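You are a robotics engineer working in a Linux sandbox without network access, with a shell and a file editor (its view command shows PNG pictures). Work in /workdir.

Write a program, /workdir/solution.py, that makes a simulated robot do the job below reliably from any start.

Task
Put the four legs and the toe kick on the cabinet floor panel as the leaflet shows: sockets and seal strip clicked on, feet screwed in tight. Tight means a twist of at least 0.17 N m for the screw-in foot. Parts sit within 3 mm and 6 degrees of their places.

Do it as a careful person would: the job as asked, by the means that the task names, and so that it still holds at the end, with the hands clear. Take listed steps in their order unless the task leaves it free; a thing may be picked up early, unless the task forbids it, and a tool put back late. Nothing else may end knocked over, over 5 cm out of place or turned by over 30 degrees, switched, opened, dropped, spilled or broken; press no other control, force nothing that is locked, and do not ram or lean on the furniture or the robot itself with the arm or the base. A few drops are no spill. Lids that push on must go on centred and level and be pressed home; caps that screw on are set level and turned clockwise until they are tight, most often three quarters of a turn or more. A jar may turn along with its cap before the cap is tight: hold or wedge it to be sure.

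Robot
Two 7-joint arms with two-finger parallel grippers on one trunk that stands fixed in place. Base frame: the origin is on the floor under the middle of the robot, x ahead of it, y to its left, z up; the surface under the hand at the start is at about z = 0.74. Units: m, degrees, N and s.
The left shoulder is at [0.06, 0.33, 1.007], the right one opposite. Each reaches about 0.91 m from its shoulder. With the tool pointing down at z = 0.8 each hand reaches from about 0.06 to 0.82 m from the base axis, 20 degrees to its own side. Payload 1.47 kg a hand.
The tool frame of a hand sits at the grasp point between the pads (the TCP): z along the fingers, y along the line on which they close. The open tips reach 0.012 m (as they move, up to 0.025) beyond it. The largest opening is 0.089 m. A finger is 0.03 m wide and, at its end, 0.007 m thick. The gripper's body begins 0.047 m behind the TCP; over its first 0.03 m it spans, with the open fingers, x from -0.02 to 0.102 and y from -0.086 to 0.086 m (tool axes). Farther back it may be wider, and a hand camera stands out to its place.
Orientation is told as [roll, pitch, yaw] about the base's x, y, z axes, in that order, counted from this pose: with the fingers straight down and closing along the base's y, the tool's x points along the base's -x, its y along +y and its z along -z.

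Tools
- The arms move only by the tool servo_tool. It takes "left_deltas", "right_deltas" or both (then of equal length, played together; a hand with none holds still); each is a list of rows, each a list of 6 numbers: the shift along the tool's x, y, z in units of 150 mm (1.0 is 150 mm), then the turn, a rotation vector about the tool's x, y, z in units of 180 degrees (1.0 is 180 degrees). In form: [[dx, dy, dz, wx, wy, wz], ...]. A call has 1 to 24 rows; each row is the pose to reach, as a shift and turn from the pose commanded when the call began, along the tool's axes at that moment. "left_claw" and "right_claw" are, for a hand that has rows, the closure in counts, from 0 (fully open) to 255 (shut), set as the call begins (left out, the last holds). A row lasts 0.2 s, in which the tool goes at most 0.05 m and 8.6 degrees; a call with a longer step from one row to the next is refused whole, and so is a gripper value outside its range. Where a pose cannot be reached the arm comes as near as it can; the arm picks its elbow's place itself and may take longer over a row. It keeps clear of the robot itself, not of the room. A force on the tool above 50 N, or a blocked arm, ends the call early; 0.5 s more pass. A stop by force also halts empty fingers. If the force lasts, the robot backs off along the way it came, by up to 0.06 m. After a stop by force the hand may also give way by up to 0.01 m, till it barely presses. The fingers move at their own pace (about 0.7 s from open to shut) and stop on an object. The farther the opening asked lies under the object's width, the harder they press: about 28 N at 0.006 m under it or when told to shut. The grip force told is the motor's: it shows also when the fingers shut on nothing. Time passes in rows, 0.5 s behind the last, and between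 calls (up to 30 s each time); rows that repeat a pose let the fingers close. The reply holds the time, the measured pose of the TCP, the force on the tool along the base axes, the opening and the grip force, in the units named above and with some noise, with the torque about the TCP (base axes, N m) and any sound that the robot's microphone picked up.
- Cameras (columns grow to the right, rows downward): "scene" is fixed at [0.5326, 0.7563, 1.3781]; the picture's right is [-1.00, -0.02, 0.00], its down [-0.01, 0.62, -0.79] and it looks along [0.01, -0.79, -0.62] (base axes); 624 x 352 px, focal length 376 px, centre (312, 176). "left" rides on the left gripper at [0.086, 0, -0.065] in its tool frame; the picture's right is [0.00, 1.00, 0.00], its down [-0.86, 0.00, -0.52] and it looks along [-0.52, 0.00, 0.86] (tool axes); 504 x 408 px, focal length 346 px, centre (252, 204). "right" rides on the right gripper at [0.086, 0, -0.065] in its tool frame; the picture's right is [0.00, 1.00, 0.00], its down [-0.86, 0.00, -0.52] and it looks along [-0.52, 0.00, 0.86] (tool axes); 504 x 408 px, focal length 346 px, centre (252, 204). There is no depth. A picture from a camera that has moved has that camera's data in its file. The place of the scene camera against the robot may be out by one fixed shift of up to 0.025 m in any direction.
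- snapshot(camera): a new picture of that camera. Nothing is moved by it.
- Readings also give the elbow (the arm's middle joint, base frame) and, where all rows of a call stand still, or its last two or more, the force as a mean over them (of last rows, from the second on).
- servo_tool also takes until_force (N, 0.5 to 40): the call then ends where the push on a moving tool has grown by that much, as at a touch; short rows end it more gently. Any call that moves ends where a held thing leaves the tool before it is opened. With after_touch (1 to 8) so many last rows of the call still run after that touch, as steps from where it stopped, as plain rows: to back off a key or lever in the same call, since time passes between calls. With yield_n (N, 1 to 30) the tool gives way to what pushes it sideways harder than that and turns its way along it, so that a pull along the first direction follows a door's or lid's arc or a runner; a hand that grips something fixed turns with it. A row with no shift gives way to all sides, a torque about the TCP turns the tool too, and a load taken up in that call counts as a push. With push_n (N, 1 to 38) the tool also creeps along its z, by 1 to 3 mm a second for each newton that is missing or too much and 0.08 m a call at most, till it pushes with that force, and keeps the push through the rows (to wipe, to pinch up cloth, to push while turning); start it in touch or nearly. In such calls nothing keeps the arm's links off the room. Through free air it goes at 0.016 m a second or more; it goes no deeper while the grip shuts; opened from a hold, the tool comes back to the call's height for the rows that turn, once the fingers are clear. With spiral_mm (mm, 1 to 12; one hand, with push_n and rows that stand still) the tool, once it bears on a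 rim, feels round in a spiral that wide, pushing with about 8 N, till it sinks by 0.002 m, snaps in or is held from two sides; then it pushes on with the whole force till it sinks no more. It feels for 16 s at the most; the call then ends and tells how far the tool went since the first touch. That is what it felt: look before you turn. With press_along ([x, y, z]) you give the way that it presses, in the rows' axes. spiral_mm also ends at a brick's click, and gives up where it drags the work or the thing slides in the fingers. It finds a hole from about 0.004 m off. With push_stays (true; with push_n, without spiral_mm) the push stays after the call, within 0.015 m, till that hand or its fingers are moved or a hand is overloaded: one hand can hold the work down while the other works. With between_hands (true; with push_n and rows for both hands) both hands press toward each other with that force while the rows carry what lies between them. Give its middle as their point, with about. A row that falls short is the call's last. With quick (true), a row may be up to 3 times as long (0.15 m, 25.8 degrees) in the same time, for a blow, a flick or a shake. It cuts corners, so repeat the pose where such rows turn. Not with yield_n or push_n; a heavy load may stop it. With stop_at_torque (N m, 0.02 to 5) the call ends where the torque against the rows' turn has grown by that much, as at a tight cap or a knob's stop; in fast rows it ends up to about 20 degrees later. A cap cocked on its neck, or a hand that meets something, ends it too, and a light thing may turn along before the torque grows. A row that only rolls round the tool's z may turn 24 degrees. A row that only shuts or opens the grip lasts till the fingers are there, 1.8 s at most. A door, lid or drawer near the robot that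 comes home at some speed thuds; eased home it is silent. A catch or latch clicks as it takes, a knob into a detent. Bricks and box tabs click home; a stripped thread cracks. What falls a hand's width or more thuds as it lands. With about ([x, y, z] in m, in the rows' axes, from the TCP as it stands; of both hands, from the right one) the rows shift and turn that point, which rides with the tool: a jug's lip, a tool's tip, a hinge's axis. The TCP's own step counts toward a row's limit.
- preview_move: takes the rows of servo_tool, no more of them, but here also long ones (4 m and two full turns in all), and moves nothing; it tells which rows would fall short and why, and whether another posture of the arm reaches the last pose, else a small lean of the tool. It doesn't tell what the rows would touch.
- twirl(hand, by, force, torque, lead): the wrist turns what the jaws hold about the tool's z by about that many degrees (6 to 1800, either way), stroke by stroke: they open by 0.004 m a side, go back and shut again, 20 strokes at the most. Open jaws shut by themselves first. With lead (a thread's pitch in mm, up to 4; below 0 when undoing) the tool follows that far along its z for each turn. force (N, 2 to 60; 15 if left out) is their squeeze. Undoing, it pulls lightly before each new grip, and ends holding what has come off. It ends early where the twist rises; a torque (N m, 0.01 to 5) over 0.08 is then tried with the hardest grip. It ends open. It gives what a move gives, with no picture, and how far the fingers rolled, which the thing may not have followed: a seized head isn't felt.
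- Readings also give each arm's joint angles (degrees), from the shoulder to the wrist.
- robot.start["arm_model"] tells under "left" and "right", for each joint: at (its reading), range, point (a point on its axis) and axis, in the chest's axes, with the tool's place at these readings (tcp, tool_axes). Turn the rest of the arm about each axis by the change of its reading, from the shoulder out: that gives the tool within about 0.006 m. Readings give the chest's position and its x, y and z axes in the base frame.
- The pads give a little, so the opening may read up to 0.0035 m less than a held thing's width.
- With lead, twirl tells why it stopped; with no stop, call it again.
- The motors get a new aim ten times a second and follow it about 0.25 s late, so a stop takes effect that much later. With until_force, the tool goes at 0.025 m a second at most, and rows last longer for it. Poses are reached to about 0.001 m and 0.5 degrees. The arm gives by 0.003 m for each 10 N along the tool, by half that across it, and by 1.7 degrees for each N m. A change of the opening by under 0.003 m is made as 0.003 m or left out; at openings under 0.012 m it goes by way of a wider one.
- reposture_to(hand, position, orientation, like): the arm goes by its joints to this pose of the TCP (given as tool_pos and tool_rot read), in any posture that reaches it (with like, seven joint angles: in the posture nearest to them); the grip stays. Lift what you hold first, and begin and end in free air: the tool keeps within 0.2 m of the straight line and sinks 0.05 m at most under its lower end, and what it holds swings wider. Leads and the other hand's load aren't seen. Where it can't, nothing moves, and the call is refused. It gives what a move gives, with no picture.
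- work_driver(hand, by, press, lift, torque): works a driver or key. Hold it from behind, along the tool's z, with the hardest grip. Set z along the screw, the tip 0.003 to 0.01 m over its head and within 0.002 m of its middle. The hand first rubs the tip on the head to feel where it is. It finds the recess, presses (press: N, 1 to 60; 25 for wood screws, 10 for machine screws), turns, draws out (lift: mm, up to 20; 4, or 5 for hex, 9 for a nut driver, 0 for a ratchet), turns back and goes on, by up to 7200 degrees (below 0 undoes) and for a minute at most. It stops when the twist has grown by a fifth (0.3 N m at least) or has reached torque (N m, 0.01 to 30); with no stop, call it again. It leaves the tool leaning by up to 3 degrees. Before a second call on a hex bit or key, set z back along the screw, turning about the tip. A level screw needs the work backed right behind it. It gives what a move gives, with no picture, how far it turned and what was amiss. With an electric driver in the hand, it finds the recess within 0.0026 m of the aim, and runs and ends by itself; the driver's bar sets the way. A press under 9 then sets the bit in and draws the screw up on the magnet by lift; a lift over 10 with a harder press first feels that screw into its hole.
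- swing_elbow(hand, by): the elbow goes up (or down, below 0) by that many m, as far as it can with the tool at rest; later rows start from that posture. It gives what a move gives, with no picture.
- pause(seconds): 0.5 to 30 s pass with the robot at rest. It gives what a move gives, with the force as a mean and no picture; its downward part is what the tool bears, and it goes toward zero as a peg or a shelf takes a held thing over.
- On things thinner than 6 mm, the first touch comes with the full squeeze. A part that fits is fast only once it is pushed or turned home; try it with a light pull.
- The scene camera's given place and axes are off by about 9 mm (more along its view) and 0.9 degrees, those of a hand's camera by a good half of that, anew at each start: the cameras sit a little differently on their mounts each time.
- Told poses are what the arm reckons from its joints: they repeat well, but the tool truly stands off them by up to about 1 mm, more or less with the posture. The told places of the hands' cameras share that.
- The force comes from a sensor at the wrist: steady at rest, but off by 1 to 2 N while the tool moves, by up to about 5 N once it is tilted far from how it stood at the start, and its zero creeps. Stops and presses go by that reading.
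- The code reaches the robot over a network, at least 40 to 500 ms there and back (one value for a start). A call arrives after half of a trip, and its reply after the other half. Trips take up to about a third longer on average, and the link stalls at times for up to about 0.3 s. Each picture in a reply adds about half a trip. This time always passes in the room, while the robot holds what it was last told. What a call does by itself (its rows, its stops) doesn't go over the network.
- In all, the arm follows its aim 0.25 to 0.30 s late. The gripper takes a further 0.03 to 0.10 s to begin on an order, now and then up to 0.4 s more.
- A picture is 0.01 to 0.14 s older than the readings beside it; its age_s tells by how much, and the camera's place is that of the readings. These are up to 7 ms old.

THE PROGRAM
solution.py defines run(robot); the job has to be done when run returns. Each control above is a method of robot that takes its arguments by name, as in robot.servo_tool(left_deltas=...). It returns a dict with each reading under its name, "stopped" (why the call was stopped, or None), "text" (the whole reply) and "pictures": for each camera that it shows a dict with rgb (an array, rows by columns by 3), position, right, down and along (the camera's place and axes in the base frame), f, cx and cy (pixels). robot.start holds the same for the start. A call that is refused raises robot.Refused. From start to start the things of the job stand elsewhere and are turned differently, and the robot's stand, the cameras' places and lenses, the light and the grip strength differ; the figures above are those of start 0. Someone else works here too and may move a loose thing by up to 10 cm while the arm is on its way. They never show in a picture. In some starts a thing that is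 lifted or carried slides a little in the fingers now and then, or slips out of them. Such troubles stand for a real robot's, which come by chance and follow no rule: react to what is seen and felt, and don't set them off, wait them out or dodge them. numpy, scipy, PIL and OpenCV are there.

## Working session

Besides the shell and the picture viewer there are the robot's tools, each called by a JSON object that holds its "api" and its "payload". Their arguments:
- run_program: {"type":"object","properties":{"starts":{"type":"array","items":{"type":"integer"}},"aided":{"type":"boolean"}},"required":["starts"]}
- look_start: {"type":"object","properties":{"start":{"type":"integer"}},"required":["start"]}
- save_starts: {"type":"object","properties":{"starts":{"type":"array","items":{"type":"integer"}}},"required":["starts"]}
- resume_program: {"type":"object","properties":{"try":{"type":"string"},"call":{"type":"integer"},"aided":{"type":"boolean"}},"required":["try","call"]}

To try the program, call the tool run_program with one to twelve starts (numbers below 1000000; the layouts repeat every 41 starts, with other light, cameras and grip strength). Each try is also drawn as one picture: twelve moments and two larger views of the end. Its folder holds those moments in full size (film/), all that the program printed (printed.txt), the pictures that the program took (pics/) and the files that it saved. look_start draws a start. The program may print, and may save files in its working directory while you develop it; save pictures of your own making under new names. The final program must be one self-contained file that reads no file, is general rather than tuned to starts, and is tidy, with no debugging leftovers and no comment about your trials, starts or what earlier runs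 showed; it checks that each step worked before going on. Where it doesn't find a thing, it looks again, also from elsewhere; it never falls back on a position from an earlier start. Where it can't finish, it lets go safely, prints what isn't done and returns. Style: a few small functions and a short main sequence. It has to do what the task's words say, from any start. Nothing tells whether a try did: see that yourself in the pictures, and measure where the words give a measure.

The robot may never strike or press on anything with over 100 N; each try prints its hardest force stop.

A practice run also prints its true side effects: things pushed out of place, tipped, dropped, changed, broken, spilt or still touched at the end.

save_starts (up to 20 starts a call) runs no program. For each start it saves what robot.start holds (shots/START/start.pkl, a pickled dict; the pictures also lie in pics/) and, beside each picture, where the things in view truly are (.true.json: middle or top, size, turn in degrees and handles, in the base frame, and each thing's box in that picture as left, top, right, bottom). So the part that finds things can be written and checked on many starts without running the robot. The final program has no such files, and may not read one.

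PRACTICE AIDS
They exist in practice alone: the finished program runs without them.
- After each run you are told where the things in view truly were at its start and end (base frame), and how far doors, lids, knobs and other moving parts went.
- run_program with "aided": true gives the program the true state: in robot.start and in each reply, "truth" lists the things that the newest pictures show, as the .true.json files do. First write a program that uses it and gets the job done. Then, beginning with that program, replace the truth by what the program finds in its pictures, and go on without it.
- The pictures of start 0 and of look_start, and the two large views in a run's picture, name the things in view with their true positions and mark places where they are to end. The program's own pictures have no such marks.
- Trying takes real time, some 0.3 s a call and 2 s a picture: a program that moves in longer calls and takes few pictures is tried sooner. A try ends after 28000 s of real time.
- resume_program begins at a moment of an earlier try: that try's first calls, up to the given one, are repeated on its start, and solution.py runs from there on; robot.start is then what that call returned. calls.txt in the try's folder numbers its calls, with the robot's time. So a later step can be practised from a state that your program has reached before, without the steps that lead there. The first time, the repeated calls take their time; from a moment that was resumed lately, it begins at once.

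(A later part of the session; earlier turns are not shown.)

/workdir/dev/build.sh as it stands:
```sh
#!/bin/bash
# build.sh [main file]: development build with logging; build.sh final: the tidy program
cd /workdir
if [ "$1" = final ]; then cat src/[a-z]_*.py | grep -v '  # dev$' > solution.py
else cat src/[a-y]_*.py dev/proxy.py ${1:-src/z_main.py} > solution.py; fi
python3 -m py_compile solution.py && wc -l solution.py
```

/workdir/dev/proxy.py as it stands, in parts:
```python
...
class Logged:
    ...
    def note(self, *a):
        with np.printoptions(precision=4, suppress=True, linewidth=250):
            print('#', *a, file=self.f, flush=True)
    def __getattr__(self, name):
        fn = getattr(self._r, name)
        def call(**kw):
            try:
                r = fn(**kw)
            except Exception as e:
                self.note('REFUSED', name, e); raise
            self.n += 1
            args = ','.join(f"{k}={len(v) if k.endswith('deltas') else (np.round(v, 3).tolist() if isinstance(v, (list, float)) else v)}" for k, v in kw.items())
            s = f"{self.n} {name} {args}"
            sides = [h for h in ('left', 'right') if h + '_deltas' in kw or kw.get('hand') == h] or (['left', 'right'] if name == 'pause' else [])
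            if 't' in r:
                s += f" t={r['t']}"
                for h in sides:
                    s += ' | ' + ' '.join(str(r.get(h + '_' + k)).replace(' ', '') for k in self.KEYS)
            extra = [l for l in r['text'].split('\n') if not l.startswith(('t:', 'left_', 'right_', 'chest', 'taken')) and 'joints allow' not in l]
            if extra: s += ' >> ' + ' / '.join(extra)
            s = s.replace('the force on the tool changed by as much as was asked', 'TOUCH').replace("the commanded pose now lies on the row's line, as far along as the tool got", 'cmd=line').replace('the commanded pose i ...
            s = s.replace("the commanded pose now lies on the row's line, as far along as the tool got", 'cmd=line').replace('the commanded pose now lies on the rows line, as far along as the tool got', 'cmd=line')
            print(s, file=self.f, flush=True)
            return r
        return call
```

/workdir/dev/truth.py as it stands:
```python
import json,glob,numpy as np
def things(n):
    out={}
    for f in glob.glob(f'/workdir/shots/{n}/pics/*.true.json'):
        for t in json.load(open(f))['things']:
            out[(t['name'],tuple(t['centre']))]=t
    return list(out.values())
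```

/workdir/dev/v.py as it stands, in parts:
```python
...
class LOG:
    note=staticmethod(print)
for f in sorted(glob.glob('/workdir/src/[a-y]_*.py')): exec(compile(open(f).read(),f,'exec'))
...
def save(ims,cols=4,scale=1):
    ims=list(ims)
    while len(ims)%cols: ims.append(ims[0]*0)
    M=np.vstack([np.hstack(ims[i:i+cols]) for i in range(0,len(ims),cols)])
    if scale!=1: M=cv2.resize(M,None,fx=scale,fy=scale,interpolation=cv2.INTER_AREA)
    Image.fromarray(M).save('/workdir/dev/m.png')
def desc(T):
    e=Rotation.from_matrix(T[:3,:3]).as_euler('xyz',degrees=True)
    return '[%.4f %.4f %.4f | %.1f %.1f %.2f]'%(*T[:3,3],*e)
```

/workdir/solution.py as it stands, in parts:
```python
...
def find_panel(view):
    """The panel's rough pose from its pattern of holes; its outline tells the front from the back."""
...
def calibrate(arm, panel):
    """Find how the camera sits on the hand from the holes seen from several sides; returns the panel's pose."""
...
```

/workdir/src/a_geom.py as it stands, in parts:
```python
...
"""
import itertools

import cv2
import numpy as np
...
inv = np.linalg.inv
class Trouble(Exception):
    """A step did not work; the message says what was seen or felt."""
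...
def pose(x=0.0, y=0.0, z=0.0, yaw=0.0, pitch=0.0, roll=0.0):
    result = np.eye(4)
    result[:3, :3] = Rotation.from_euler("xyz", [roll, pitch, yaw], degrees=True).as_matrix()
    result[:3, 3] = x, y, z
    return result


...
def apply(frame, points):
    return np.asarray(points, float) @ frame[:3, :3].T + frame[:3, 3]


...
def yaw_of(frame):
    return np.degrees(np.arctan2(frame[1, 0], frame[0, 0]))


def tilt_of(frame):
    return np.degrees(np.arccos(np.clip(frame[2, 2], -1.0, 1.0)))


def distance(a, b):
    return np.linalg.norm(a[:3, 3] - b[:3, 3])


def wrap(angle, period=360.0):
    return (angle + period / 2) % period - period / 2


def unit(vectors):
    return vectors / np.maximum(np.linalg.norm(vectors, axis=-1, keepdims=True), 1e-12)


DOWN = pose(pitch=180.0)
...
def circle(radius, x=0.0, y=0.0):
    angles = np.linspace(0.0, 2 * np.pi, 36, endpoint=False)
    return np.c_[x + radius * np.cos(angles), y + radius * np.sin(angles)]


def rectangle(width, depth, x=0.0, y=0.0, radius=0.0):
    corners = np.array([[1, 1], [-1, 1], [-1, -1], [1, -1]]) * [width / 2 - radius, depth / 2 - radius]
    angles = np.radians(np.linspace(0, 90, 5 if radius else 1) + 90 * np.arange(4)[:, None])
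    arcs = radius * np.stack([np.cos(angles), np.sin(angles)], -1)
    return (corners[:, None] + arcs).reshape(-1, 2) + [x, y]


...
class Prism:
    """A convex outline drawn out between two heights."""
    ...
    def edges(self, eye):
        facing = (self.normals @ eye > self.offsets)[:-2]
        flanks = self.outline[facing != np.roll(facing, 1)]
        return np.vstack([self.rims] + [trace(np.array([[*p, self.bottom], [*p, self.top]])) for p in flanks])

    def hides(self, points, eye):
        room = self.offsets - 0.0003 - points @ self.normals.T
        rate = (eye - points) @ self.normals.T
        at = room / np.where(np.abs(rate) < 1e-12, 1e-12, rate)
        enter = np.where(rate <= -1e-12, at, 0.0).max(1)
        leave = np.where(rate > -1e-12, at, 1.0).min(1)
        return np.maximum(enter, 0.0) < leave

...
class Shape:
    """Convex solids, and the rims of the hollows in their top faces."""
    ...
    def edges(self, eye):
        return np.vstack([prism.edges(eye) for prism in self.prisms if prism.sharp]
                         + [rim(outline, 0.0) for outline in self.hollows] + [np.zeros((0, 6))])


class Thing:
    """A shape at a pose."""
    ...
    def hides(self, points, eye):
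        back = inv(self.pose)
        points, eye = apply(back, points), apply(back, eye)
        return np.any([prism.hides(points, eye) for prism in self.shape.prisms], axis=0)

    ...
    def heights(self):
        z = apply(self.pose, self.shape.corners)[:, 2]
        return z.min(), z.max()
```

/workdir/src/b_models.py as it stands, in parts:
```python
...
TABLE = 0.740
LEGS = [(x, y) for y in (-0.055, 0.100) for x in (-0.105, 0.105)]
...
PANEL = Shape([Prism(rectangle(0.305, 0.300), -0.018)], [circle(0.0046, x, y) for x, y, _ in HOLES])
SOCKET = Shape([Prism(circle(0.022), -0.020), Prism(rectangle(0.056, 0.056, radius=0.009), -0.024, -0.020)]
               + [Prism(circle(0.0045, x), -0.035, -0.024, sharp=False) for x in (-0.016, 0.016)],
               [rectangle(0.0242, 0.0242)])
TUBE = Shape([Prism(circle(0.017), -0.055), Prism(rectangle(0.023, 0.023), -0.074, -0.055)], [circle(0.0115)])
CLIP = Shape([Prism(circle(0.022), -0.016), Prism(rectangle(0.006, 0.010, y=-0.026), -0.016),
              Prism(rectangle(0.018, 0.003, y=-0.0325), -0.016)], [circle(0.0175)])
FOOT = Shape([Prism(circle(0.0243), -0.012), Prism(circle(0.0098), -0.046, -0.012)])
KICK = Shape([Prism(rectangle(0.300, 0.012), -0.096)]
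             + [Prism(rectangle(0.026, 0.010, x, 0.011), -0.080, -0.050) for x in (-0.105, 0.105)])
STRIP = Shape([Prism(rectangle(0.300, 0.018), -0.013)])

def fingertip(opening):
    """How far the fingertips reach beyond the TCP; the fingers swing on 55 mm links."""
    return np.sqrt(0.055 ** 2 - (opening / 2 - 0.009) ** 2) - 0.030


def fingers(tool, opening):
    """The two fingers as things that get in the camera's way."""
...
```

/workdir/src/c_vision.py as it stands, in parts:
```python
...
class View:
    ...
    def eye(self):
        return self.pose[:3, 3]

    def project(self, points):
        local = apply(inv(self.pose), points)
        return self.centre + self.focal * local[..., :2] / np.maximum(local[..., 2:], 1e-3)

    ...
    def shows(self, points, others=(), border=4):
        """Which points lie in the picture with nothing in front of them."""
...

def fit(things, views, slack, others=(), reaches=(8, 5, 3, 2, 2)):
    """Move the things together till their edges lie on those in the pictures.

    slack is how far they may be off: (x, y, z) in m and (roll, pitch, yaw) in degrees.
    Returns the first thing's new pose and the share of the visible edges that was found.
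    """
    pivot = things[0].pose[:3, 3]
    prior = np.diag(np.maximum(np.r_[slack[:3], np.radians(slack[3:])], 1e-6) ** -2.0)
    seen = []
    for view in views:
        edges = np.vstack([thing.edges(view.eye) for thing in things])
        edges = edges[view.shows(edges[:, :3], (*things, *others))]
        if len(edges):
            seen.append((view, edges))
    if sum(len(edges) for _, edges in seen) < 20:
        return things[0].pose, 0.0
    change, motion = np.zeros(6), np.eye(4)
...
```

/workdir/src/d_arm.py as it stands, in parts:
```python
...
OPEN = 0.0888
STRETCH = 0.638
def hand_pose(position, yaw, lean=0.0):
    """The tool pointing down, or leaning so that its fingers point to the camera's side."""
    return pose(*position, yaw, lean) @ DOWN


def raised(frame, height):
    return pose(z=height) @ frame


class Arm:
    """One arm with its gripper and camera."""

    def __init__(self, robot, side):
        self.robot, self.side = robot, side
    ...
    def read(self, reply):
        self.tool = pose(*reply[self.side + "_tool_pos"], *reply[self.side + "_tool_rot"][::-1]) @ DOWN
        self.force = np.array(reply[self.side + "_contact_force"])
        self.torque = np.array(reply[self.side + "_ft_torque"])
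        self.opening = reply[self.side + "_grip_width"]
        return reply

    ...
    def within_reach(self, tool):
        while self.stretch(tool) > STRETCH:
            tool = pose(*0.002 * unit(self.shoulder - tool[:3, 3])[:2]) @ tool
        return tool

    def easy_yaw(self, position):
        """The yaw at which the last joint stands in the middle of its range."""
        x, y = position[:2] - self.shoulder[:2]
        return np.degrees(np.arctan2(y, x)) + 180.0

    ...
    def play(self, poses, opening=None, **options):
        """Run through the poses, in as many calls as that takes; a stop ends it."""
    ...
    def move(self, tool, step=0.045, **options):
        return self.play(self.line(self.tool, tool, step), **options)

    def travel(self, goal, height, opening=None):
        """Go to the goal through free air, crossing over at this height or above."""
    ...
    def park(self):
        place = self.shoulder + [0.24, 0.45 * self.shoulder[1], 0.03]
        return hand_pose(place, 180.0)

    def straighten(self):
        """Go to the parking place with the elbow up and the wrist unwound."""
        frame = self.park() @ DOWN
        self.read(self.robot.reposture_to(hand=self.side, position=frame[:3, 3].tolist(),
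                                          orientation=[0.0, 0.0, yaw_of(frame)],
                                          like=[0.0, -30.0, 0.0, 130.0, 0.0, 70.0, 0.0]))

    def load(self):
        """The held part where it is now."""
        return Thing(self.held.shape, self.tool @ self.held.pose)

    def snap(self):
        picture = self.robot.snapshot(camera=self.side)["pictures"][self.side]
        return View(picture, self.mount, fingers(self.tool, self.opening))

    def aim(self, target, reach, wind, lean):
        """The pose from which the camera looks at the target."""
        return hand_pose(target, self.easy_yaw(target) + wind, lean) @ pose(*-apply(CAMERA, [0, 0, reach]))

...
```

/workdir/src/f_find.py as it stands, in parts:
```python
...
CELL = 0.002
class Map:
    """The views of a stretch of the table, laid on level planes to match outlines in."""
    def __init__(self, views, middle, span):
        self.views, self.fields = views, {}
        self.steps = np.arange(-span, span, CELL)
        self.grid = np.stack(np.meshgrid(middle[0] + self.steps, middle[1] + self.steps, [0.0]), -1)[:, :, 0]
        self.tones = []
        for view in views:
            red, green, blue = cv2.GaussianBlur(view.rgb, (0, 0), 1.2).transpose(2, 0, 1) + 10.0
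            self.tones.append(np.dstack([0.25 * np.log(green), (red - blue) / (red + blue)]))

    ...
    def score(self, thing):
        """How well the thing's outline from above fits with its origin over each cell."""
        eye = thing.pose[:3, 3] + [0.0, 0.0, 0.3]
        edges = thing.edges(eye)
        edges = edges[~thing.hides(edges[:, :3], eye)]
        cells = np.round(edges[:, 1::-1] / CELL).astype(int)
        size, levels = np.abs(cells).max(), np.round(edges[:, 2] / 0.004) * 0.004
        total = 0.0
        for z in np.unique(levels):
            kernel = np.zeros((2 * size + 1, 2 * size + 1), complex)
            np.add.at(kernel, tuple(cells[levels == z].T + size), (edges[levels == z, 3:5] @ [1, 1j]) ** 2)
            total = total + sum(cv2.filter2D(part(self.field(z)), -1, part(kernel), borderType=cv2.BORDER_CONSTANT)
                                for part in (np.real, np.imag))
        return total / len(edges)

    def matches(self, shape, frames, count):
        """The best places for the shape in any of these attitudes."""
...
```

View /workdir/dev/m.png

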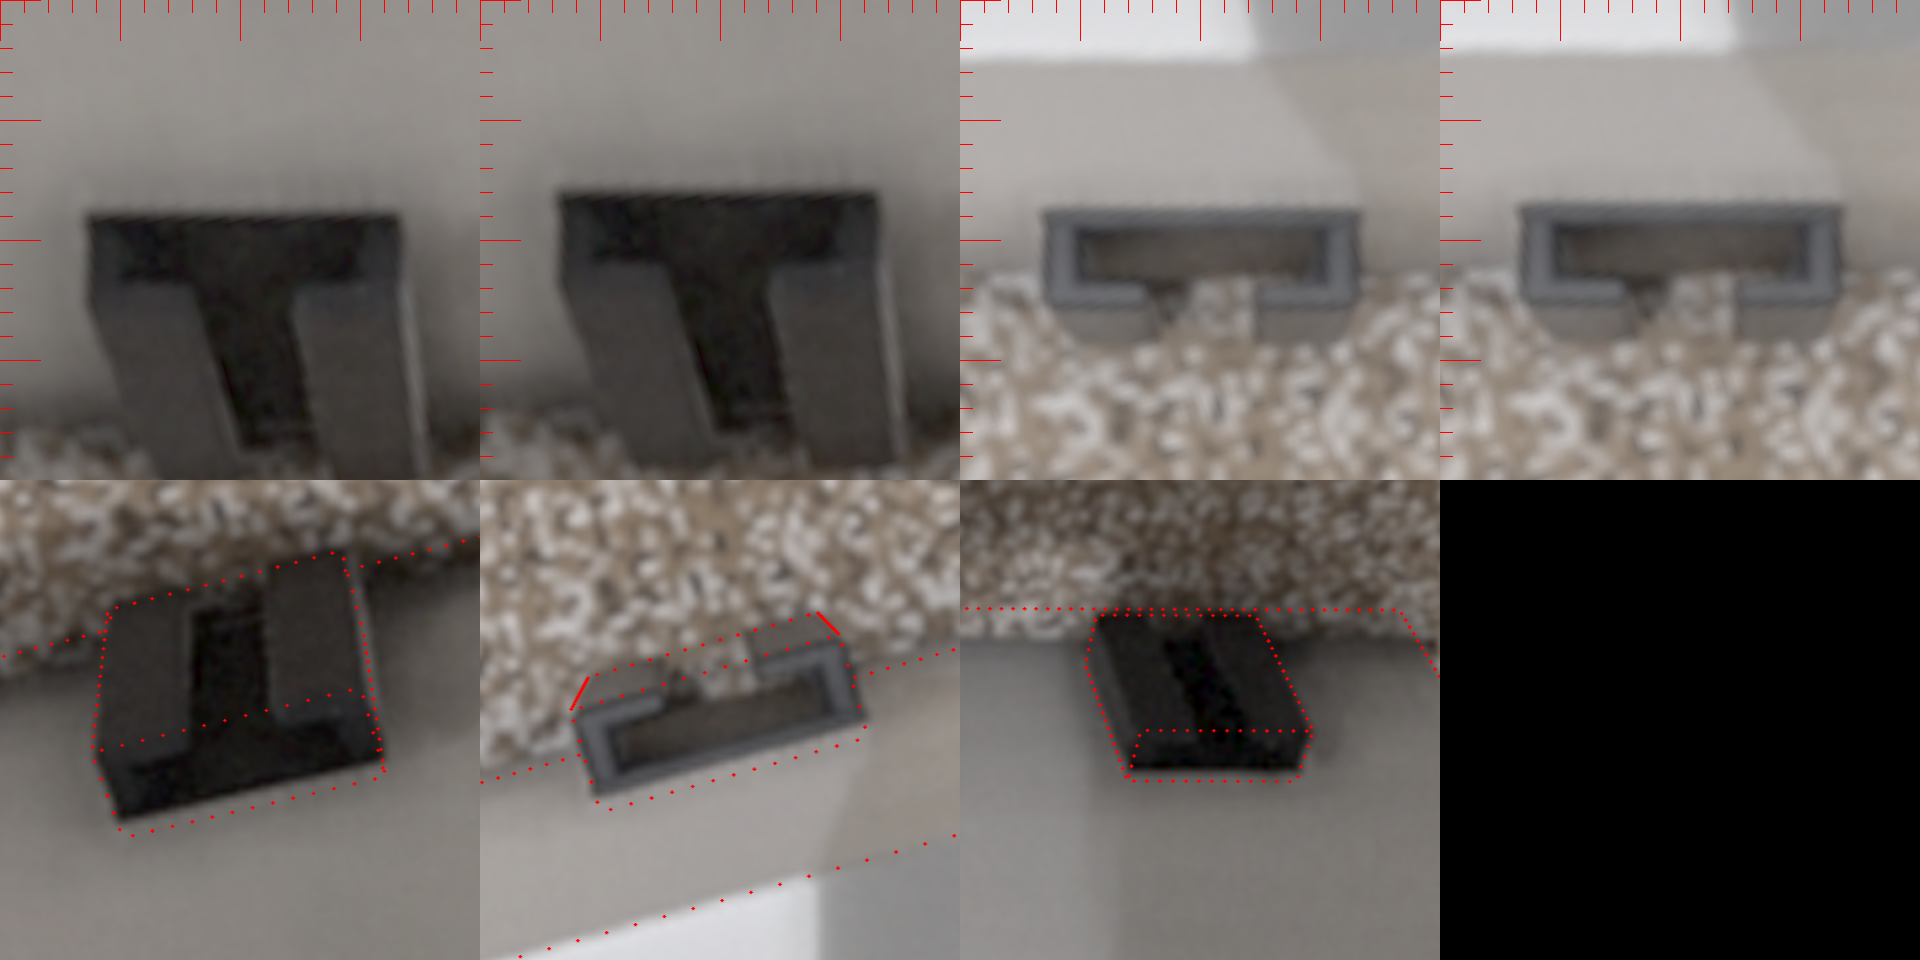

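```bash
cd /workdir; python3 - <<'E'
s=open('src/b_models.py').read()
s=s.replace("rectangle(0.026, 0.010, x, 0.011), -0.080, -0.050)","rectangle(0.026, 0.008, x, 0.010), -0.080, -0.053)")
a=s.index('def fingertip')
s=s[:a].rstrip()+'''
BOARD = Thing(Shape([Prism(rectangle(4.0, 4.0), -0.5, sharp=False)]), pose(z=TABLE + 0.020))


@dataclass(eq=False)
class Kind:
    """A kind of part, and how it is handled.  Lengths in m, angles in degrees."""
    name: str
    shape: Shape
    places: list       # where its tops belong, in the panel's frame
    stored: float      # the height of its top over the table while it is on its board
    symmetry: int      # it fits the same after this turn
    width: float       # between the fingers
    depth: float       # of the fingertips under its top
    holds: list        # the hand's yaw and its shift along the part's x
    entry: float       # it meets its mate this far above its place
    push: float = 0.0  # N that bring it home
    clicks: bool = False


def on_legs(z, count=4):
    return [pose(x, y, z) for x, y in LEGS[:count]]


ALL_ROUND = [(yaw, 0.0) for yaw in range(0, 360, 15)]
SOCKETS = Kind("socket", SOCKET, on_legs(0.024), 0.044, 180, 0.044, 0.017, ALL_ROUND, 0.011, 38.0, True)
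TUBES = Kind("tube", TUBE, on_legs(0.079), 0.079, 90, 0.034, 0.030, ALL_ROUND, 0.019, 25.0)
CLIPS = Kind("clip", CLIP, on_legs(0.040, 2), 0.036, 360, 0.044, 0.013,
             [hold for hold in ALL_ROUND if abs(wrap(hold[0], 180)) >= 60], 0.055)
FEET = Kind("foot", FOOT, on_legs(0.119), 0.051, 45, 0.048, 0.014, ALL_ROUND, 0.006)
KICKS = Kind("toe kick", KICK, [pose(0.0, -0.0977, 0.096)], 0.104, 360, 0.012, 0.030,
             [(180, 0.035), (0, -0.035)], 0.024)
STRIPS = Kind("seal strip", STRIP, [pose(0.0, -0.0977, 0.100)], 0.041, 180, 0.018, 0.011,
              [(0, 0.0), (180, 0.0)], 0.009, 38.0, True)
KINDS = SOCKETS, TUBES, CLIPS, FEET, KICKS, STRIPS


class Part(Thing):
    def __init__(self, kind, frame):
        super().__init__(kind.shape, frame)
        self.kind = kind

    def moved(self, motion):
        return Part(self.kind, motion @ self.pose)


'''+s[a:]
open('src/b_models.py','w').write(s)

s=open('src/a_geom.py').read()
s=s.replace("import itertools\n","import itertools\nfrom dataclasses import dataclass\n")
open('src/a_geom.py','w').write(s)

s=open('src/c_vision.py').read()
s=s.replace("def fit(things, views, slack, others=(), reaches=(8, 5, 3, 2, 2)):","def fit(things, views, slack, others=(), axes=np.eye(3), reaches=(8, 5, 3, 2, 2)):")
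s=s.replace("slack is how far they may be off: (x, y, z) in m and (roll, pitch, yaw) in degrees.","slack is how far they may be off along the axes (m) and about them (degrees).")
s=s.replace("""    prior = np.diag(np.maximum(np.r_[slack[:3], np.radians(slack[3:])], 1e-6) ** -2.0)
""","""    both = np.kron(np.eye(2), axes)
    prior = both @ np.diag(np.maximum(np.r_[slack[:3], np.radians(slack[3:])], 1e-6) ** -2.0) @ both.T
""")
open('src/c_vision.py','w').write(s)

s=open('src/f_find.py').read()
s=s.replace("edges = edges[~thing.hides(edges[:, :3], eye)]","edges = edges[~thing.hides(edges[:, :3], eye) & (np.abs(edges[:, 5]) < 0.7)]")
s=s.replace("        self.steps = np.arange(-span, span, CELL)\n","        steps = np.arange(-span, span, CELL)\n").replace("self.steps","steps")
s+='''def find_parts(kind, views, middle, span, known):
    """The parts of this kind that stand in the views and are none of the known things."""
    small = kind.width > 0.02
    yaws = {SOCKETS: np.arange(-135, -45, 15), TUBES: [0], FEET: [0]}.get(kind, np.arange(0, 360, 10 if small else 1.5))
    frames = [pose(z=TABLE + kind.stored, yaw=yaw) for yaw in yaws]
    found = []
    for score, frame in Map(views, middle, span).matches(kind.shape, frames, len(kind.places) + 2):
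        frame, support = fit([Part(kind, frame)], views, (0.003, 0.003, 0.002, 0, 0, 5), [BOARD])
        LOG.note("candidate", kind.name, desc(frame), round(score, 2), round(support, 2))  # dev
        if score + support > 0.92 and all(distance(frame, other.pose) > (0.03 if small else 0.1)
                                           for other in known + found if other.kind is kind):
            found.append(Part(kind, frame))
    return found[:len(kind.places)]


'''
open('src/f_find.py','w').write(s)

s=open('src/d_arm.py').read()
s=s.replace("return Thing(self.held.shape, self.tool @ self.held.pose)","return self.held.moved(self.tool)")
s=s.replace('''def raised(frame, height):
    return pose(z=height) @ frame
''','''def raised(frame, height):
    return pose(z=height) @ frame


def drawn_back(tool):
    """The pose behind this one from which the camera sees what the fingers work on."""
    return tool @ pose(z=-0.10)
''')
open('src/d_arm.py','w').write(s.rstrip()+'\n\n\n')
E
cat > src/g_plan.py <<'E'
# ---------------------------------------------------------------- choosing the hand and the grip

LEANS = (0, 7, 14, 21, 28)
SPREAD = 0.018


def grip(kind, yaw, shift, lean):
    """The tool's pose in the frame of the part that it holds."""
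    height = 0.009 * np.sin(np.radians(lean)) - kind.depth / 2
    return hand_pose([shift, 0.0, height], yaw, lean) @ pose(z=kind.depth / 2 - fingertip(kind.width))


def hand_points(opening):
    """Points on the outside of the fingers, the gripper's body and the camera, in the tool's frame."""
    tip, side = fingertip(opening), opening / 2
    rings = [(0.010, side, tip), (0.010, side + 0.008, tip), (0.016, side + 0.013, tip - 0.025),
             (0.016, side + 0.030, -0.025)] + [(0.020, y, -0.047) for y in np.linspace(0.01, side + 0.042, 5)]
    points = [(a * x, b * y, z) for x, y, z in rings for a in (-1, 0, 1) for b in (-1, 1)]
    return np.array(points + [(x, y, -0.047) for x in (0.04, 0.06, 0.08, 0.102) for y in (-0.02, 0.0, 0.02)])


def strain(arm, tool, kind, obstacles):
    """How awkward this pose is for the arm and the open hand; infinite where it will not do."""
    stretch, wind = arm.stretch(raised(tool, 0.025)), abs(arm.wind(tool))
    if stretch > STRETCH - 0.004 or wind > 150:
        return np.inf
    points = apply(tool, hand_points(kind.width + SPREAD))
    gap = min((thing.gap(points) for thing in obstacles), default=1.0)
    if gap < 0.003:
        return np.inf
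    return (max(0.0, stretch - 0.59) / 0.03) ** 2 + (max(0.0, wind - 100) / 40) ** 2 + (max(0.0, 0.015 - gap) / 0.008) ** 2


def near(things, frame):
    return [thing for thing in things if thing.gap(frame[None, :3, 3]) < 0.13 and thing.pose is not frame]


def turned_places(kind, place):
    return [place @ pose(yaw=yaw) for yaw in range(0, 360, kind.symmetry)]


def best_way(job, kind, place):
    """The cheapest way to bring a part to this place: its cost, the arm, the part, the grip and the part's turn."""
    best = (np.inf,)
    things = job.things()
    around = near(things, job.panel @ place)
    inward = unit(job.panel[:3, 3] - (job.panel @ place)[:3, 3])
    for lean, arm, (yaw, shift) in itertools.product(LEANS, job.arms, kind.holds):
        hold = grip(kind, yaw, shift, lean)
        cost = lean / 7.0 + 0.3 * (arm is not job.busy)
        if cost >= best[0]:
            continue
        tools = [(job.panel @ turned @ hold, turned) for turned in turned_places(kind, place)]
        putting, turned = min(((strain(arm, tool, kind, around) + 0.5 * (1 + tool[:3, 0] @ inward), turned)
                               for tool, turned in tools), key=lambda option: option[0])
        for part in job.loose:
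            if part.kind is kind and cost + putting < best[0]:
                total = cost + putting + strain(arm, part.pose @ hold, kind, near(things, part.pose))
                if total < best[0]:
                    best = total, arm, part, hold, turned
    return best


E
cat > src/h_job.py <<'E'
# ---------------------------------------------------------------- the state of the work

class Job:
    """What is known about the work: the panel, the parts on it, and the loose parts."""

    def __init__(self, robot):
        self.arms = [Arm(robot, side) for side in ("left", "right")]
        self.busy = self.arms[0]
        self.panel = None
        self.mounted, self.loose = [], []

    def assembly(self):
        return [Thing(PANEL, self.panel)] + [part.moved(self.panel) for part in self.mounted]

    def things(self):
        return self.assembly()[1:] + self.loose

    def vacant(self, kind):
        return [place for place in kind.places
                if not any(part.kind is kind and distance(part.pose, place) < 0.03 for part in self.mounted)]

    def go(self, arm, goal, opening=None):
        """Take this arm to the goal over everything on the table, after the other has made room."""
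        if arm is not self.busy:
            self.go(self.busy, self.busy.park())
            self.busy.straighten()
            self.busy = arm
        hang = arm.tool[2, 3] - arm.load().heights()[0] if arm.held else 0.0
        top = max([TABLE + KICKS.stored] + [part.heights()[1] for part in self.things()])
        arm.travel(goal, top + max(hang, 0.025) + 0.03, opening)

    def look(self, arm, tool):
        self.go(arm, tool, None if arm.held else OPEN)
        return arm.snap()


def set_up(job):
    """Find the panel, and calibrate each camera on it before that hand looks over its board."""
    for arm in job.arms:
        arm.straighten()
    for arm in job.arms:
        for x, y in (0.54, 0.02), (0.44, 0.0), (0.60, 0.12), (0.58, -0.12), (0.42, 0.12), (0.42, -0.12):
            if job.panel is None:
                job.panel = find_panel(job.look(arm, arm.aim(np.array([x, y, TABLE]), 0.46, 20.0, 30.0)))
        if job.panel is None:
            raise Trouble("the floor panel was not found")
        job.go(arm, arm.park())
        job.panel = calibrate(arm, job.panel)
        side = np.sign(arm.shoulder[1])
        middle = job.panel[:3, 3] + [-0.015, 0.31 * side, 0.0]
        views = [job.look(arm, arm.aim(middle, 0.40, wind * side, lean)) for wind, lean in ((-70, 25), (0, 15), (70, 15))]
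        for kind in (SOCKETS, CLIPS, KICKS) if side > 0 else (TUBES, FEET, STRIPS):
            job.loose += find_parts(kind, views, middle, 0.28, job.loose)


def measure_loose(job, part, views):
    others = [BOARD] + near(job.things(), part.pose)
    frame, support = fit([part], views, (0.003, 0.003, 0.001, 0, 0, 3), others)
    LOG.note("loose", part.kind.name, desc(inv(part.pose) @ frame), round(support, 2))  # dev
    LOG.draw(views[-1], [Part(part.kind, frame)], others, "loose %.2f" % support)  # dev
    if support < 0.4:
        raise Trouble(f"the {part.kind.name} is not where it was")
    part.pose = frame


def measure_held(arm, view):
    """Fit the held part, which may have slid or turned between the fingers."""
    kind = arm.held.kind
    spins = (0, 30, 60) if kind is TUBES else (0,)
    fits = [fit([Part(kind, raised(arm.load().pose, -drop) @ pose(yaw=spin))], [view],
                (0.002, 0.001, 0.002, 0.5, 2, 10 if kind is TUBES else 2), axes=arm.tool[:3, :3])
            for drop in (0.0, 0.004) for spin in spins]
    frame, support = max(fits, key=lambda result: result[1])
    LOG.note("held", kind.name, desc(inv(arm.tool) @ frame @ inv(arm.held.pose)), desc(inv(arm.load().pose) @ frame), np.array([f[1] for f in fits]))  # dev
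    LOG.draw(view, [Part(kind, frame)], [], "held %.2f" % support)  # dev
    if support < 0.35:
        raise Trouble(f"the {kind.name} is not seen between the fingers")
    arm.held.pose = inv(arm.tool) @ frame


def measure_panel(job, arm, view):
    """Fit the panel with all that is on it; returns its pose as this view has it."""
    others = job.loose + ([arm.load()] if arm.held else [])
    frame, support = fit(job.assembly(), [view], (0.003, 0.003, 0.001, 0.2, 0.2, 1), others)
    LOG.note("panel", desc(frame), round(support, 2))  # dev
    LOG.draw(view, [Thing(PANEL, frame)] + [part.moved(frame) for part in job.mounted], others, "panel %.2f" % support)  # dev
    if support < 0.4:
        raise Trouble("the panel is not where it was")
    job.panel = pose(*frame[:3, 3], yaw_of(frame))
    return frame


def measure_goal(job, arm, view, place):
    """Where the held part has to go, from the panel and the part that takes it."""
    panel = measure_panel(job, arm, view)
    goal = pose(*(panel @ place)[:3, 3], yaw_of(panel @ place))
    mate = {TUBES: SOCKETS, CLIPS: TUBES, FEET: TUBES, STRIPS: KICKS}.get(arm.held.kind)
    parts = [part.moved(panel) for part in job.mounted]
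    for part in parts:
        if part.kind is mate and np.linalg.norm((part.pose - goal)[:2, 3]) < 0.02:
            others = [arm.load()] + near(parts, part.pose)
            frame, support = fit([part], [view], (0.001, 0.001, 0.0003, 0, 0, 0.5), others, reaches=(3, 2, 2))
            LOG.note("mate", desc(inv(part.pose) @ frame), round(support, 2))  # dev
            goal = pose(*frame[:2, 3], goal[2, 3], yaw_of(goal) + wrap(yaw_of(frame) - yaw_of(part.pose)))
    return goal


E
cat > src/i_steps.py <<'E'
# ---------------------------------------------------------------- handling the parts

def pick(job, arm, part, hold):
    kind = part.kind
    measure_loose(job, part, [job.look(arm, drawn_back(part.pose @ hold))])
    tool = part.pose @ hold
    arm.move(raised(tool, kind.depth + 0.01), opening=kind.width + SPREAD)
    if arm.move(tool, until_force=6)["stopped"]:
        raise Trouble(f"the fingers met something on the way down to the {kind.name}")
    arm.move(tool)
    arm.play([arm.tool], opening=0.0)
    if abs(arm.opening - kind.width) > 0.005:
        raise Trouble(f"the fingers shut to {arm.opening:.3f} m on the {kind.name}")
    job.loose.remove(part)
    arm.held = part.moved(inv(arm.tool))
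    arm.held.pose[1, 3] = 0.0
    arm.move(arm.within_reach(raised(arm.tool, 0.025)), step=0.008)


def press(arm, force, **options):
    down = (arm.tool[:3, :3].T @ [0.0, 0.0, -1.0]).tolist()
    return arm.play([arm.tool] * 8, push_n=force, press_along=down, **options)


def insert(arm, goal):
    """Lower the held part into its place and push it home."""
    kind = arm.held.kind
    tool = goal @ inv(arm.held.pose)

    def gap():
        LOG.note("off", desc(inv(goal) @ arm.load().pose))  # dev
        return arm.tool[2, 3] - tool[2, 3]

    arm.move(raised(tool, kind.entry + 0.012))
    gap()  # dev
    arm.move(raised(tool, kind.entry + 0.005))
    gap()  # dev
    arm.move(raised(tool, kind.entry + 0.002))
    gap()  # dev
    heard = [arm.move(raised(tool, -0.003), step=0.003, until_force=4).get("heard")]
    if gap() > kind.entry - 0.003:
        heard.append(press(arm, 8.0, spiral_mm=4).get("heard"))
    if gap() > kind.entry - 0.003:
        raise Trouble(f"the {kind.name} does not go in")
    if kind.push or gap() > 0.002:
        heard.append(press(arm, kind.push or 10.0).get("heard"))
    if gap() > 0.002 or kind.clicks and not any(heard):
        raise Trouble(f"the {kind.name} does not go home")


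def release(arm):
    part, arm.held = arm.load(), None
    arm.play([arm.tool], opening=min(OPEN, part.kind.width + SPREAD))
    arm.move(arm.within_reach(raised(arm.tool, part.kind.depth + 0.008)))
    return part


def check(job, arm, kind, place, tool):
    """Look at a part in its place and note how it sits."""
    view = job.look(arm, drawn_back(tool))
    part = Part(kind, place)
    panel = measure_panel(job, arm, view)
    frame, support = fit([part.moved(panel)], [view], (0.002, 0.002, 0.001, 0.5, 0.5, 3), job.things())
    part.pose = inv(panel) @ frame
    LOG.note("check", kind.name, desc(inv(place) @ part.pose), round(support, 2))  # dev
    LOG.draw(view, [Part(kind, frame)], job.things(), "check %.2f" % support)  # dev
    if support < 0.35 or distance(part.pose, place) > 0.003:
        raise Trouble(f"the {kind.name} does not sit in its place")
    job.mounted.append(part if kind in (CLIPS, KICKS) else Part(kind, place))


def mount_one(job, kind):
    _, arm, part, hold, place = max((best_way(job, kind, place) for place in job.vacant(kind)), key=lambda way: way[0])
    LOG.note("=====", kind.name, arm.side, "cost %.1f" % _, desc(part.pose), "->", desc(place), "lean", round(tilt_of(hold @ DOWN)))  # dev
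    pick(job, arm, part, hold)
    view = job.look(arm, drawn_back(job.panel @ place @ hold))
    measure_held(arm, view)
    place = min(turned_places(kind, place), key=lambda turned: abs(wrap(yaw_of(job.panel @ turned) - yaw_of(arm.load().pose))))
    insert(arm, measure_goal(job, arm, view, place))
    tool = arm.tool
    release(arm)
    check(job, arm, kind, place, tool)
    if kind is FEET:
        tighten(job, job.mounted[-1])


PITCH = 0.005


def screw_stance(job, foot):
    """The arm and the lean that allow the widest strokes, and how far these go to each side."""
    options = []
    for arm, lean in itertools.product(job.arms, LEANS):
        easy = arm.easy_yaw(foot[:3, 3])
        span = 0
        while span < 120 and arm.stretch(pose(*foot[:3, 3]) @ grip(FEET, easy + span + 20, 0.0, lean)) < STRETCH - 0.008:
            span += 4
        options.append((span - 6 * lean + 10 * (arm is job.busy) - 500 * (span < 30), arm, lean, span))
    return max(options, key=lambda option: option[0])[1:]


def tighten(job, foot):
    """Screw the foot in, stroke by stroke."""
    arm, lean, span = screw_stance(job, job.panel @ foot.pose)
    LOG.note("----- screw", arm.side, lean, span)  # dev
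    easy = arm.easy_yaw((job.panel @ foot.pose)[:3, 3])
    view = job.look(arm, drawn_back(pose(*(job.panel @ foot.pose)[:3, 3]) @ grip(FEET, easy + span, 0.0, lean)))
    top = pose(*(measure_panel(job, arm, view) @ foot.pose)[:3, 3])
    hold = grip(FEET, easy + span, 0.0, lean)
    arm.move(raised(top @ hold, 0.025), opening=FEET.width + SPREAD)

    def turned(angle):
        return top @ pose(z=-PITCH * angle / 360, yaw=-angle) @ inv(top) @ arm.tool

    for _ in range(1800 // (2 * span) + 1):
        arm.move(top @ hold)
        arm.move(top @ hold)
        arm.play([arm.tool], opening=0.0)
        start = arm.tool
        stopped = arm.play([turned(angle) for angle in range(8, 2 * span + 1, 8)], stop_at_torque=0.12)["stopped"]
        for _ in range(10 if stopped else 0):
            if arm.torque[2] > 0.25:
                break
            arm.play([turned(3)] * 3)
        tight = arm.torque[2] > 0.25
        top = raised(top, arm.tool[2, 3] - start[2, 3] + 0.0003 * arm.force[2])
        arm.play([arm.tool], opening=FEET.width + SPREAD)
        if tight:
            break
    arm.move(arm.within_reach(raised(arm.tool, 0.025)))
    LOG.note("top", desc(inv(job.panel) @ top))  # dev
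    job.mounted.remove(foot)
    check(job, arm, FEET, raised(foot.pose, -0.018), arm.tool)


E
cat > src/z_main.py <<'E'
def run(robot):
    robot = Logged(robot)  # dev
    job = LOG.resume(Job, robot)  # dev
    try:
        if job.panel is None:  # dev
            set_up(job)
        for kind in KINDS:
            while job.vacant(kind):
                LOG.save(job)  # dev
                mount_one(job, kind)
    except Trouble as trouble:
        print("Not finished:", trouble)
    for arm in job.arms:
        arm.move(raised(arm.tool, 0.03))
    job.go(job.busy, job.busy.park())
E
python3 - <<'E'
s=open('/workdir/dev/proxy.py').read()
s=s.replace('''    def __getattr__(self, name):''','''    def save(self, job):
        import pickle
        st = dict(panel=job.panel, busy=job.arms.index(job.busy), mounts=[a.mount for a in job.arms],
                  mounted=[(KINDS.index(p.kind), p.pose) for p in job.mounted], loose=[(KINDS.index(p.kind), p.pose) for p in job.loose])
        pickle.dump(st, open(f'state_{self.n}.pkl', 'wb')); self.note('STATE', self.n)
    def resume(self, Job, robot):
        import pickle
        job = Job(robot)
        if 'RESUME' in globals():
            self.n, blob = RESUME; st = pickle.loads(blob)
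            job.panel = st['panel']; job.busy = job.arms[st['busy']]
            for a, m in zip(job.arms, st['mounts']): a.mount = m
            job.mounted = [Part(KINDS[k], f) for k, f in st['mounted']]; job.loose = [Part(KINDS[k], f) for k, f in st['loose']]
        return job
    def draw(self, v, things, others=(), txt=''):
        im = (255 * (v.rgb / 255) ** 0.6).astype(np.uint8)
        e = np.vstack([t.edges(v.eye) for t in things]); e = e[v.shows(e[:, :3], (*things, *others))]
        px = v.project(e[:, :3])
        c = (px.max(0) + px.min(0)) / 2 if len(px) else np.array([252, 204]); h = max(np.ptp(px, axis=0).max() / 2 + 25, 50) if len(px) else 250
        S = 400; k = S / (2 * h); A = np.array([[k, 0, S / 2 - k * c[0]], [0, k, S / 2 - k * c[1]]])
        out = cv2.warpAffine(im, A, (S, S), flags=cv2.INTER_CUBIC)
        for p in px @ A[:, :2].T + A[:, 2]: cv2.circle(out, (int(round(p[0] * 8)), int(round(p[1] * 8))), 7, (255, 0, 0), -1, cv2.LINE_AA, 3)
        cv2.putText(out, f'{self.n} {txt}', (3, 14), 0, 0.5, (255, 255, 0), 1, cv2.LINE_AA)
        self.k = self.__dict__.get('k', 0) + 1
        cv2.imwrite(f'fit_{self.n:04d}_{self.k:03d}_{txt.split()[0]}.jpg', out[..., ::-1])
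    def __getattr__(self, name):''')
s+='''

def desc(T):
    e = Rotation.from_matrix(T[:3, :3]).as_euler('xyz', degrees=True)
    return '[%.1f %.1f %.1f | %.1f %.1f %.1f]' % (*1000 * T[:3, 3], *e)


'''
open('/workdir/dev/proxy.py','w').write(s)
E
cat > dev/resume.sh <<'E'
#!/bin/bash
# resume.sh rundir n : build a development program that goes on from a saved state
cd /workdir; dev/build.sh
python3 -c "
import sys
print('RESUME = (%s, %r)' % ('$2', open('runs/$1/state_$2.pkl','rb').read()))" >> solution.py
E
chmod +x dev/resume.sh
sed -i 's/    note=staticmethod(print)/    note=staticmethod(print); draw=staticmethod(lambda *a: None)/' dev/v.py
dev/build.sh
cat > dev/t6.py <<'E'
from v import *
from truth import things
class R: pass
Z={'leg socket':(SOCKETS,0.784),'toe kick clip':(CLIPS,0.776),'toe kick':(KICKS,0.844),'leg tube':(TUBES,0.819),'screw-in foot':(FEET,0.791)}
for n in map(int,sys.argv[1:]):
    r=R(); r.start=pickle.load(open(f'/workdir/shots/{n}/start.pkl','rb')); job=Job(r)
    for t in things(n):
        if 'panel' in t['name']: job.panel=pose(*t['centre'][:2],0.758,t['yaw'])
        elif t['name'] in Z: job.loose.append(Part(Z[t['name']][0],pose(*t['centre'][:2],Z[t['name']][1],t['yaw'])))
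    ft=[p.pose for p in job.loose if p.kind is FEET]; m=np.mean([f[:3,3] for f in ft],0)
    job.loose.append(Part(STRIPS,pose(m[0],m[1]-0.083,0.781,yaw_of(ft[0])+90)))
    s='%2d'%n; t0=time.time()
    for kind in KINDS:
        s+=' |'
        while job.vacant(kind):
            w=max((best_way(job,kind,p) for p in job.vacant(kind)),key=lambda w:w[0])
            if w[0]==np.inf: s+=' FAIL'; break
            c,arm,part,hold,place=w; job.loose.remove(part); job.mounted.append(Part(kind,place)); job.busy=arm
            s+=' %s%d:%.1f'%(arm.side[0].upper(),round(tilt_of(hold@DOWN)),c)
            if kind is FEET:
                a,l,sp=screw_stance(job,job.panel@place); s+='(%s%d/%d)'%(a.side[0],l,sp); job.busy=a; job.mounted[-1].pose=raised(place,-0.018)
    print(s,'%.0fs'%(time.time()-t0),flush=True)
E
cd dev; (python3 t6.py 0 1 3 4 7 8 10 13 & python3 t6.py 16 19 20 22 23 27 28 29; wait)
```

```text
999 solution.py
16 | L0:0.2 L0:0.0 L0:0.1 L0:0.0 | L0:0.2 L0:0.1 L7:1.9 R0:0.6 | L0:1.7 L14:5.5 | L0:0.6(l0/120) L7:1.9(l0/120) R0:1.1(r0/120) R0:0.3(r0/120) | L0:2.1 | R0:0.9 2s
 0 | R0:0.8 L0:0.5 L0:0.2 L0:0.1 | L0:1.0 R0:0.5 R0:0.1 R0:0.1 | L0:1.3 L14:4.5 | L14:2.8(l0/120) R0:0.6(r0/120) R0:0.2(r0/120) R0:0.1(r0/120) | L0:1.1 | R0:0.9 2s
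19 | L7:1.1 L0:0.1 L0:0.2 L0:0.1 | L7:1.2 L0:0.2 L7:1.8 R0:0.5 | L0:1.3 L21:4.7 | L7:1.6(l7/56) L7:1.8(l0/120) L21:3.3(l0/120) R0:0.6(r0/120) | L0:1.0 | R0:0.9 2s
 1 | R14:3.3 L7:1.9 L0:0.4 L0:0.2 | R7:2.1 L21:3.6 R0:0.9 R7:1.2 | L0:1.7 L14:4.2 | L21:3.3(l7/36) R14:2.5(r7/36) R7:1.2(r0/120) R0:0.6(r0/120) | L0:1.1 | R0:0.9 2s
20 | R0:0.3 L0:0.3 L0:0.0 L0:0.0 | R0:0.4 L0:0.4 R0:0.4 R0:0.1 | L0:1.8 L14:4.0 | R0:0.7(r0/120) R0:0.1(r0/120) R0:0.1(r0/120) R0:0.1(r0/120) | L0:0.8 | R0:0.9 2s
 3 | L0:0.2 L0:0.0 L0:0.1 L0:0.0 | L0:0.2 L0:0.1 R0:0.4 R0:0.1 | L0:1.3 L21:4.3 | R0:0.6(r0/120) R0:0.1(r0/120) R0:0.1(r0/120) R0:0.1(r0/120) | L0:1.6 | R0:0.9 2s
22 | L14:2.0 L0:0.3 L0:0.2 L0:0.2 | L14:2.1 L7:1.1 R0:0.7 R7:1.5 | L0:1.6 L21:4.8 | L14:2.3(l14/40) L14:2.8(l0/120) R0:0.7(r0/120) R7:1.2(r0/120) | L0:0.8 | R28:5.2 2s
 4 | R0:0.3 L0:0.5 L0:0.0 L0:0.1 | R0:0.5 R0:0.2 R0:0.1 R0:0.1 | L0:1.3 L21:4.7 | R0:0.9(r0/120) R0:0.2(r0/120) R0:0.1(r0/120) R0:0.1(r0/120) | L0:1.5 | R0:0.9 2s
23 | R7:1.8 L7:1.9 L7:1.3 L0:0.2 | L21:3.0 R7:1.8 R0:0.2 R0:0.8 | L7:2.5 L14:4.0 | R28:4.4(l7/32) R7:2.2(r7/48) R0:0.2(r0/120) R0:0.6(r0/120) | L0:1.3 | R0:0.9 2s
 7 | R14:2.9 L7:1.8 L0:0.2 L0:0.2 | L14:2.2 R7:2.2 R0:0.7 R0:0.9 | L0:1.6 L14:4.2 | L28:4.2(l7/40) R14:2.5(r7/32) R7:1.3(r0/120) R0:0.6(r0/120) | L0:1.1 | R0:0.9 2s
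27 | R7:1.3 R0:0.1 R0:0.4 L0:0.6 | R7:1.4 R0:0.1 R0:0.1 R0:0.1 | L14:3.3 L21:4.3 | R7:1.7(r7/64) R0:0.2(r0/120) R0:0.1(r0/120) R0:0.1(r0/120) | L0:1.6 | R0:0.9 2s
 8 | R7:2.5 L7:1.5 L0:0.1 L0:0.0 | L14:2.0 R0:1.1 R0:0.3 R0:1.1 | L0:1.3 L21:4.3 | L21:3.7(l7/56) R7:1.5(r0/120) R0:0.8(r0/120) R0:0.7(r0/120) | L0:1.0 | R0:0.9 2s
28 | L14:2.6 L0:0.1 L0:0.1 L0:0.0 | R7:1.7 L14:2.4 R7:1.7 R7:1.2 | L0:1.4 L14:4.4 | L14:2.2(l0/120) R7:2.1(r7/56) R7:1.7(l0/120) R0:1.2(r0/120) | L0:1.0 | R0:0.9 2s
10 | R0:0.3 L0:0.5 L0:0.1 L0:0.0 | R7:2.0 R0:0.2 R0:0.1 R0:0.1 | L0:1.3 L21:4.9 | R14:2.4(l0/120) R0:0.5(r0/120) R0:0.1(r0/120) R0:0.1(r0/120) | L0:1.3 | R0:0.9 2s
29 | L14:2.0 L0:0.1 L0:0.1 L0:0.1 | L14:2.1 L7:1.2 L21:3.1 R7:2.3 | L0:1.3 L14:4.5 | L14:2.3(l14/40) L14:2.7(l0/120) L28:4.9(l0/120) R7:1.5(r0/120) | L0:0.9 | R0:0.9 2s
13 | L7:1.6 L0:0.1 L0:0.1 L0:0.1 | L7:1.9 L7:1.2 L21:3.1 R7:2.0 | L0:1.3 L21:4.3 | L14:2.1(l14/48) L14:2.8(l0/120) L28:4.9(l0/120) R7:1.6(r0/120) | L0:0.8 | R0:0.9 2s
```

```bash
cd /workdir; sed -i 's/abs(wrap(hold\[0\], 180)) >= 60/abs(wrap(hold[0], 180)) >= 45/' src/b_models.py; dev/build.sh
```

```text
999 solution.py
```

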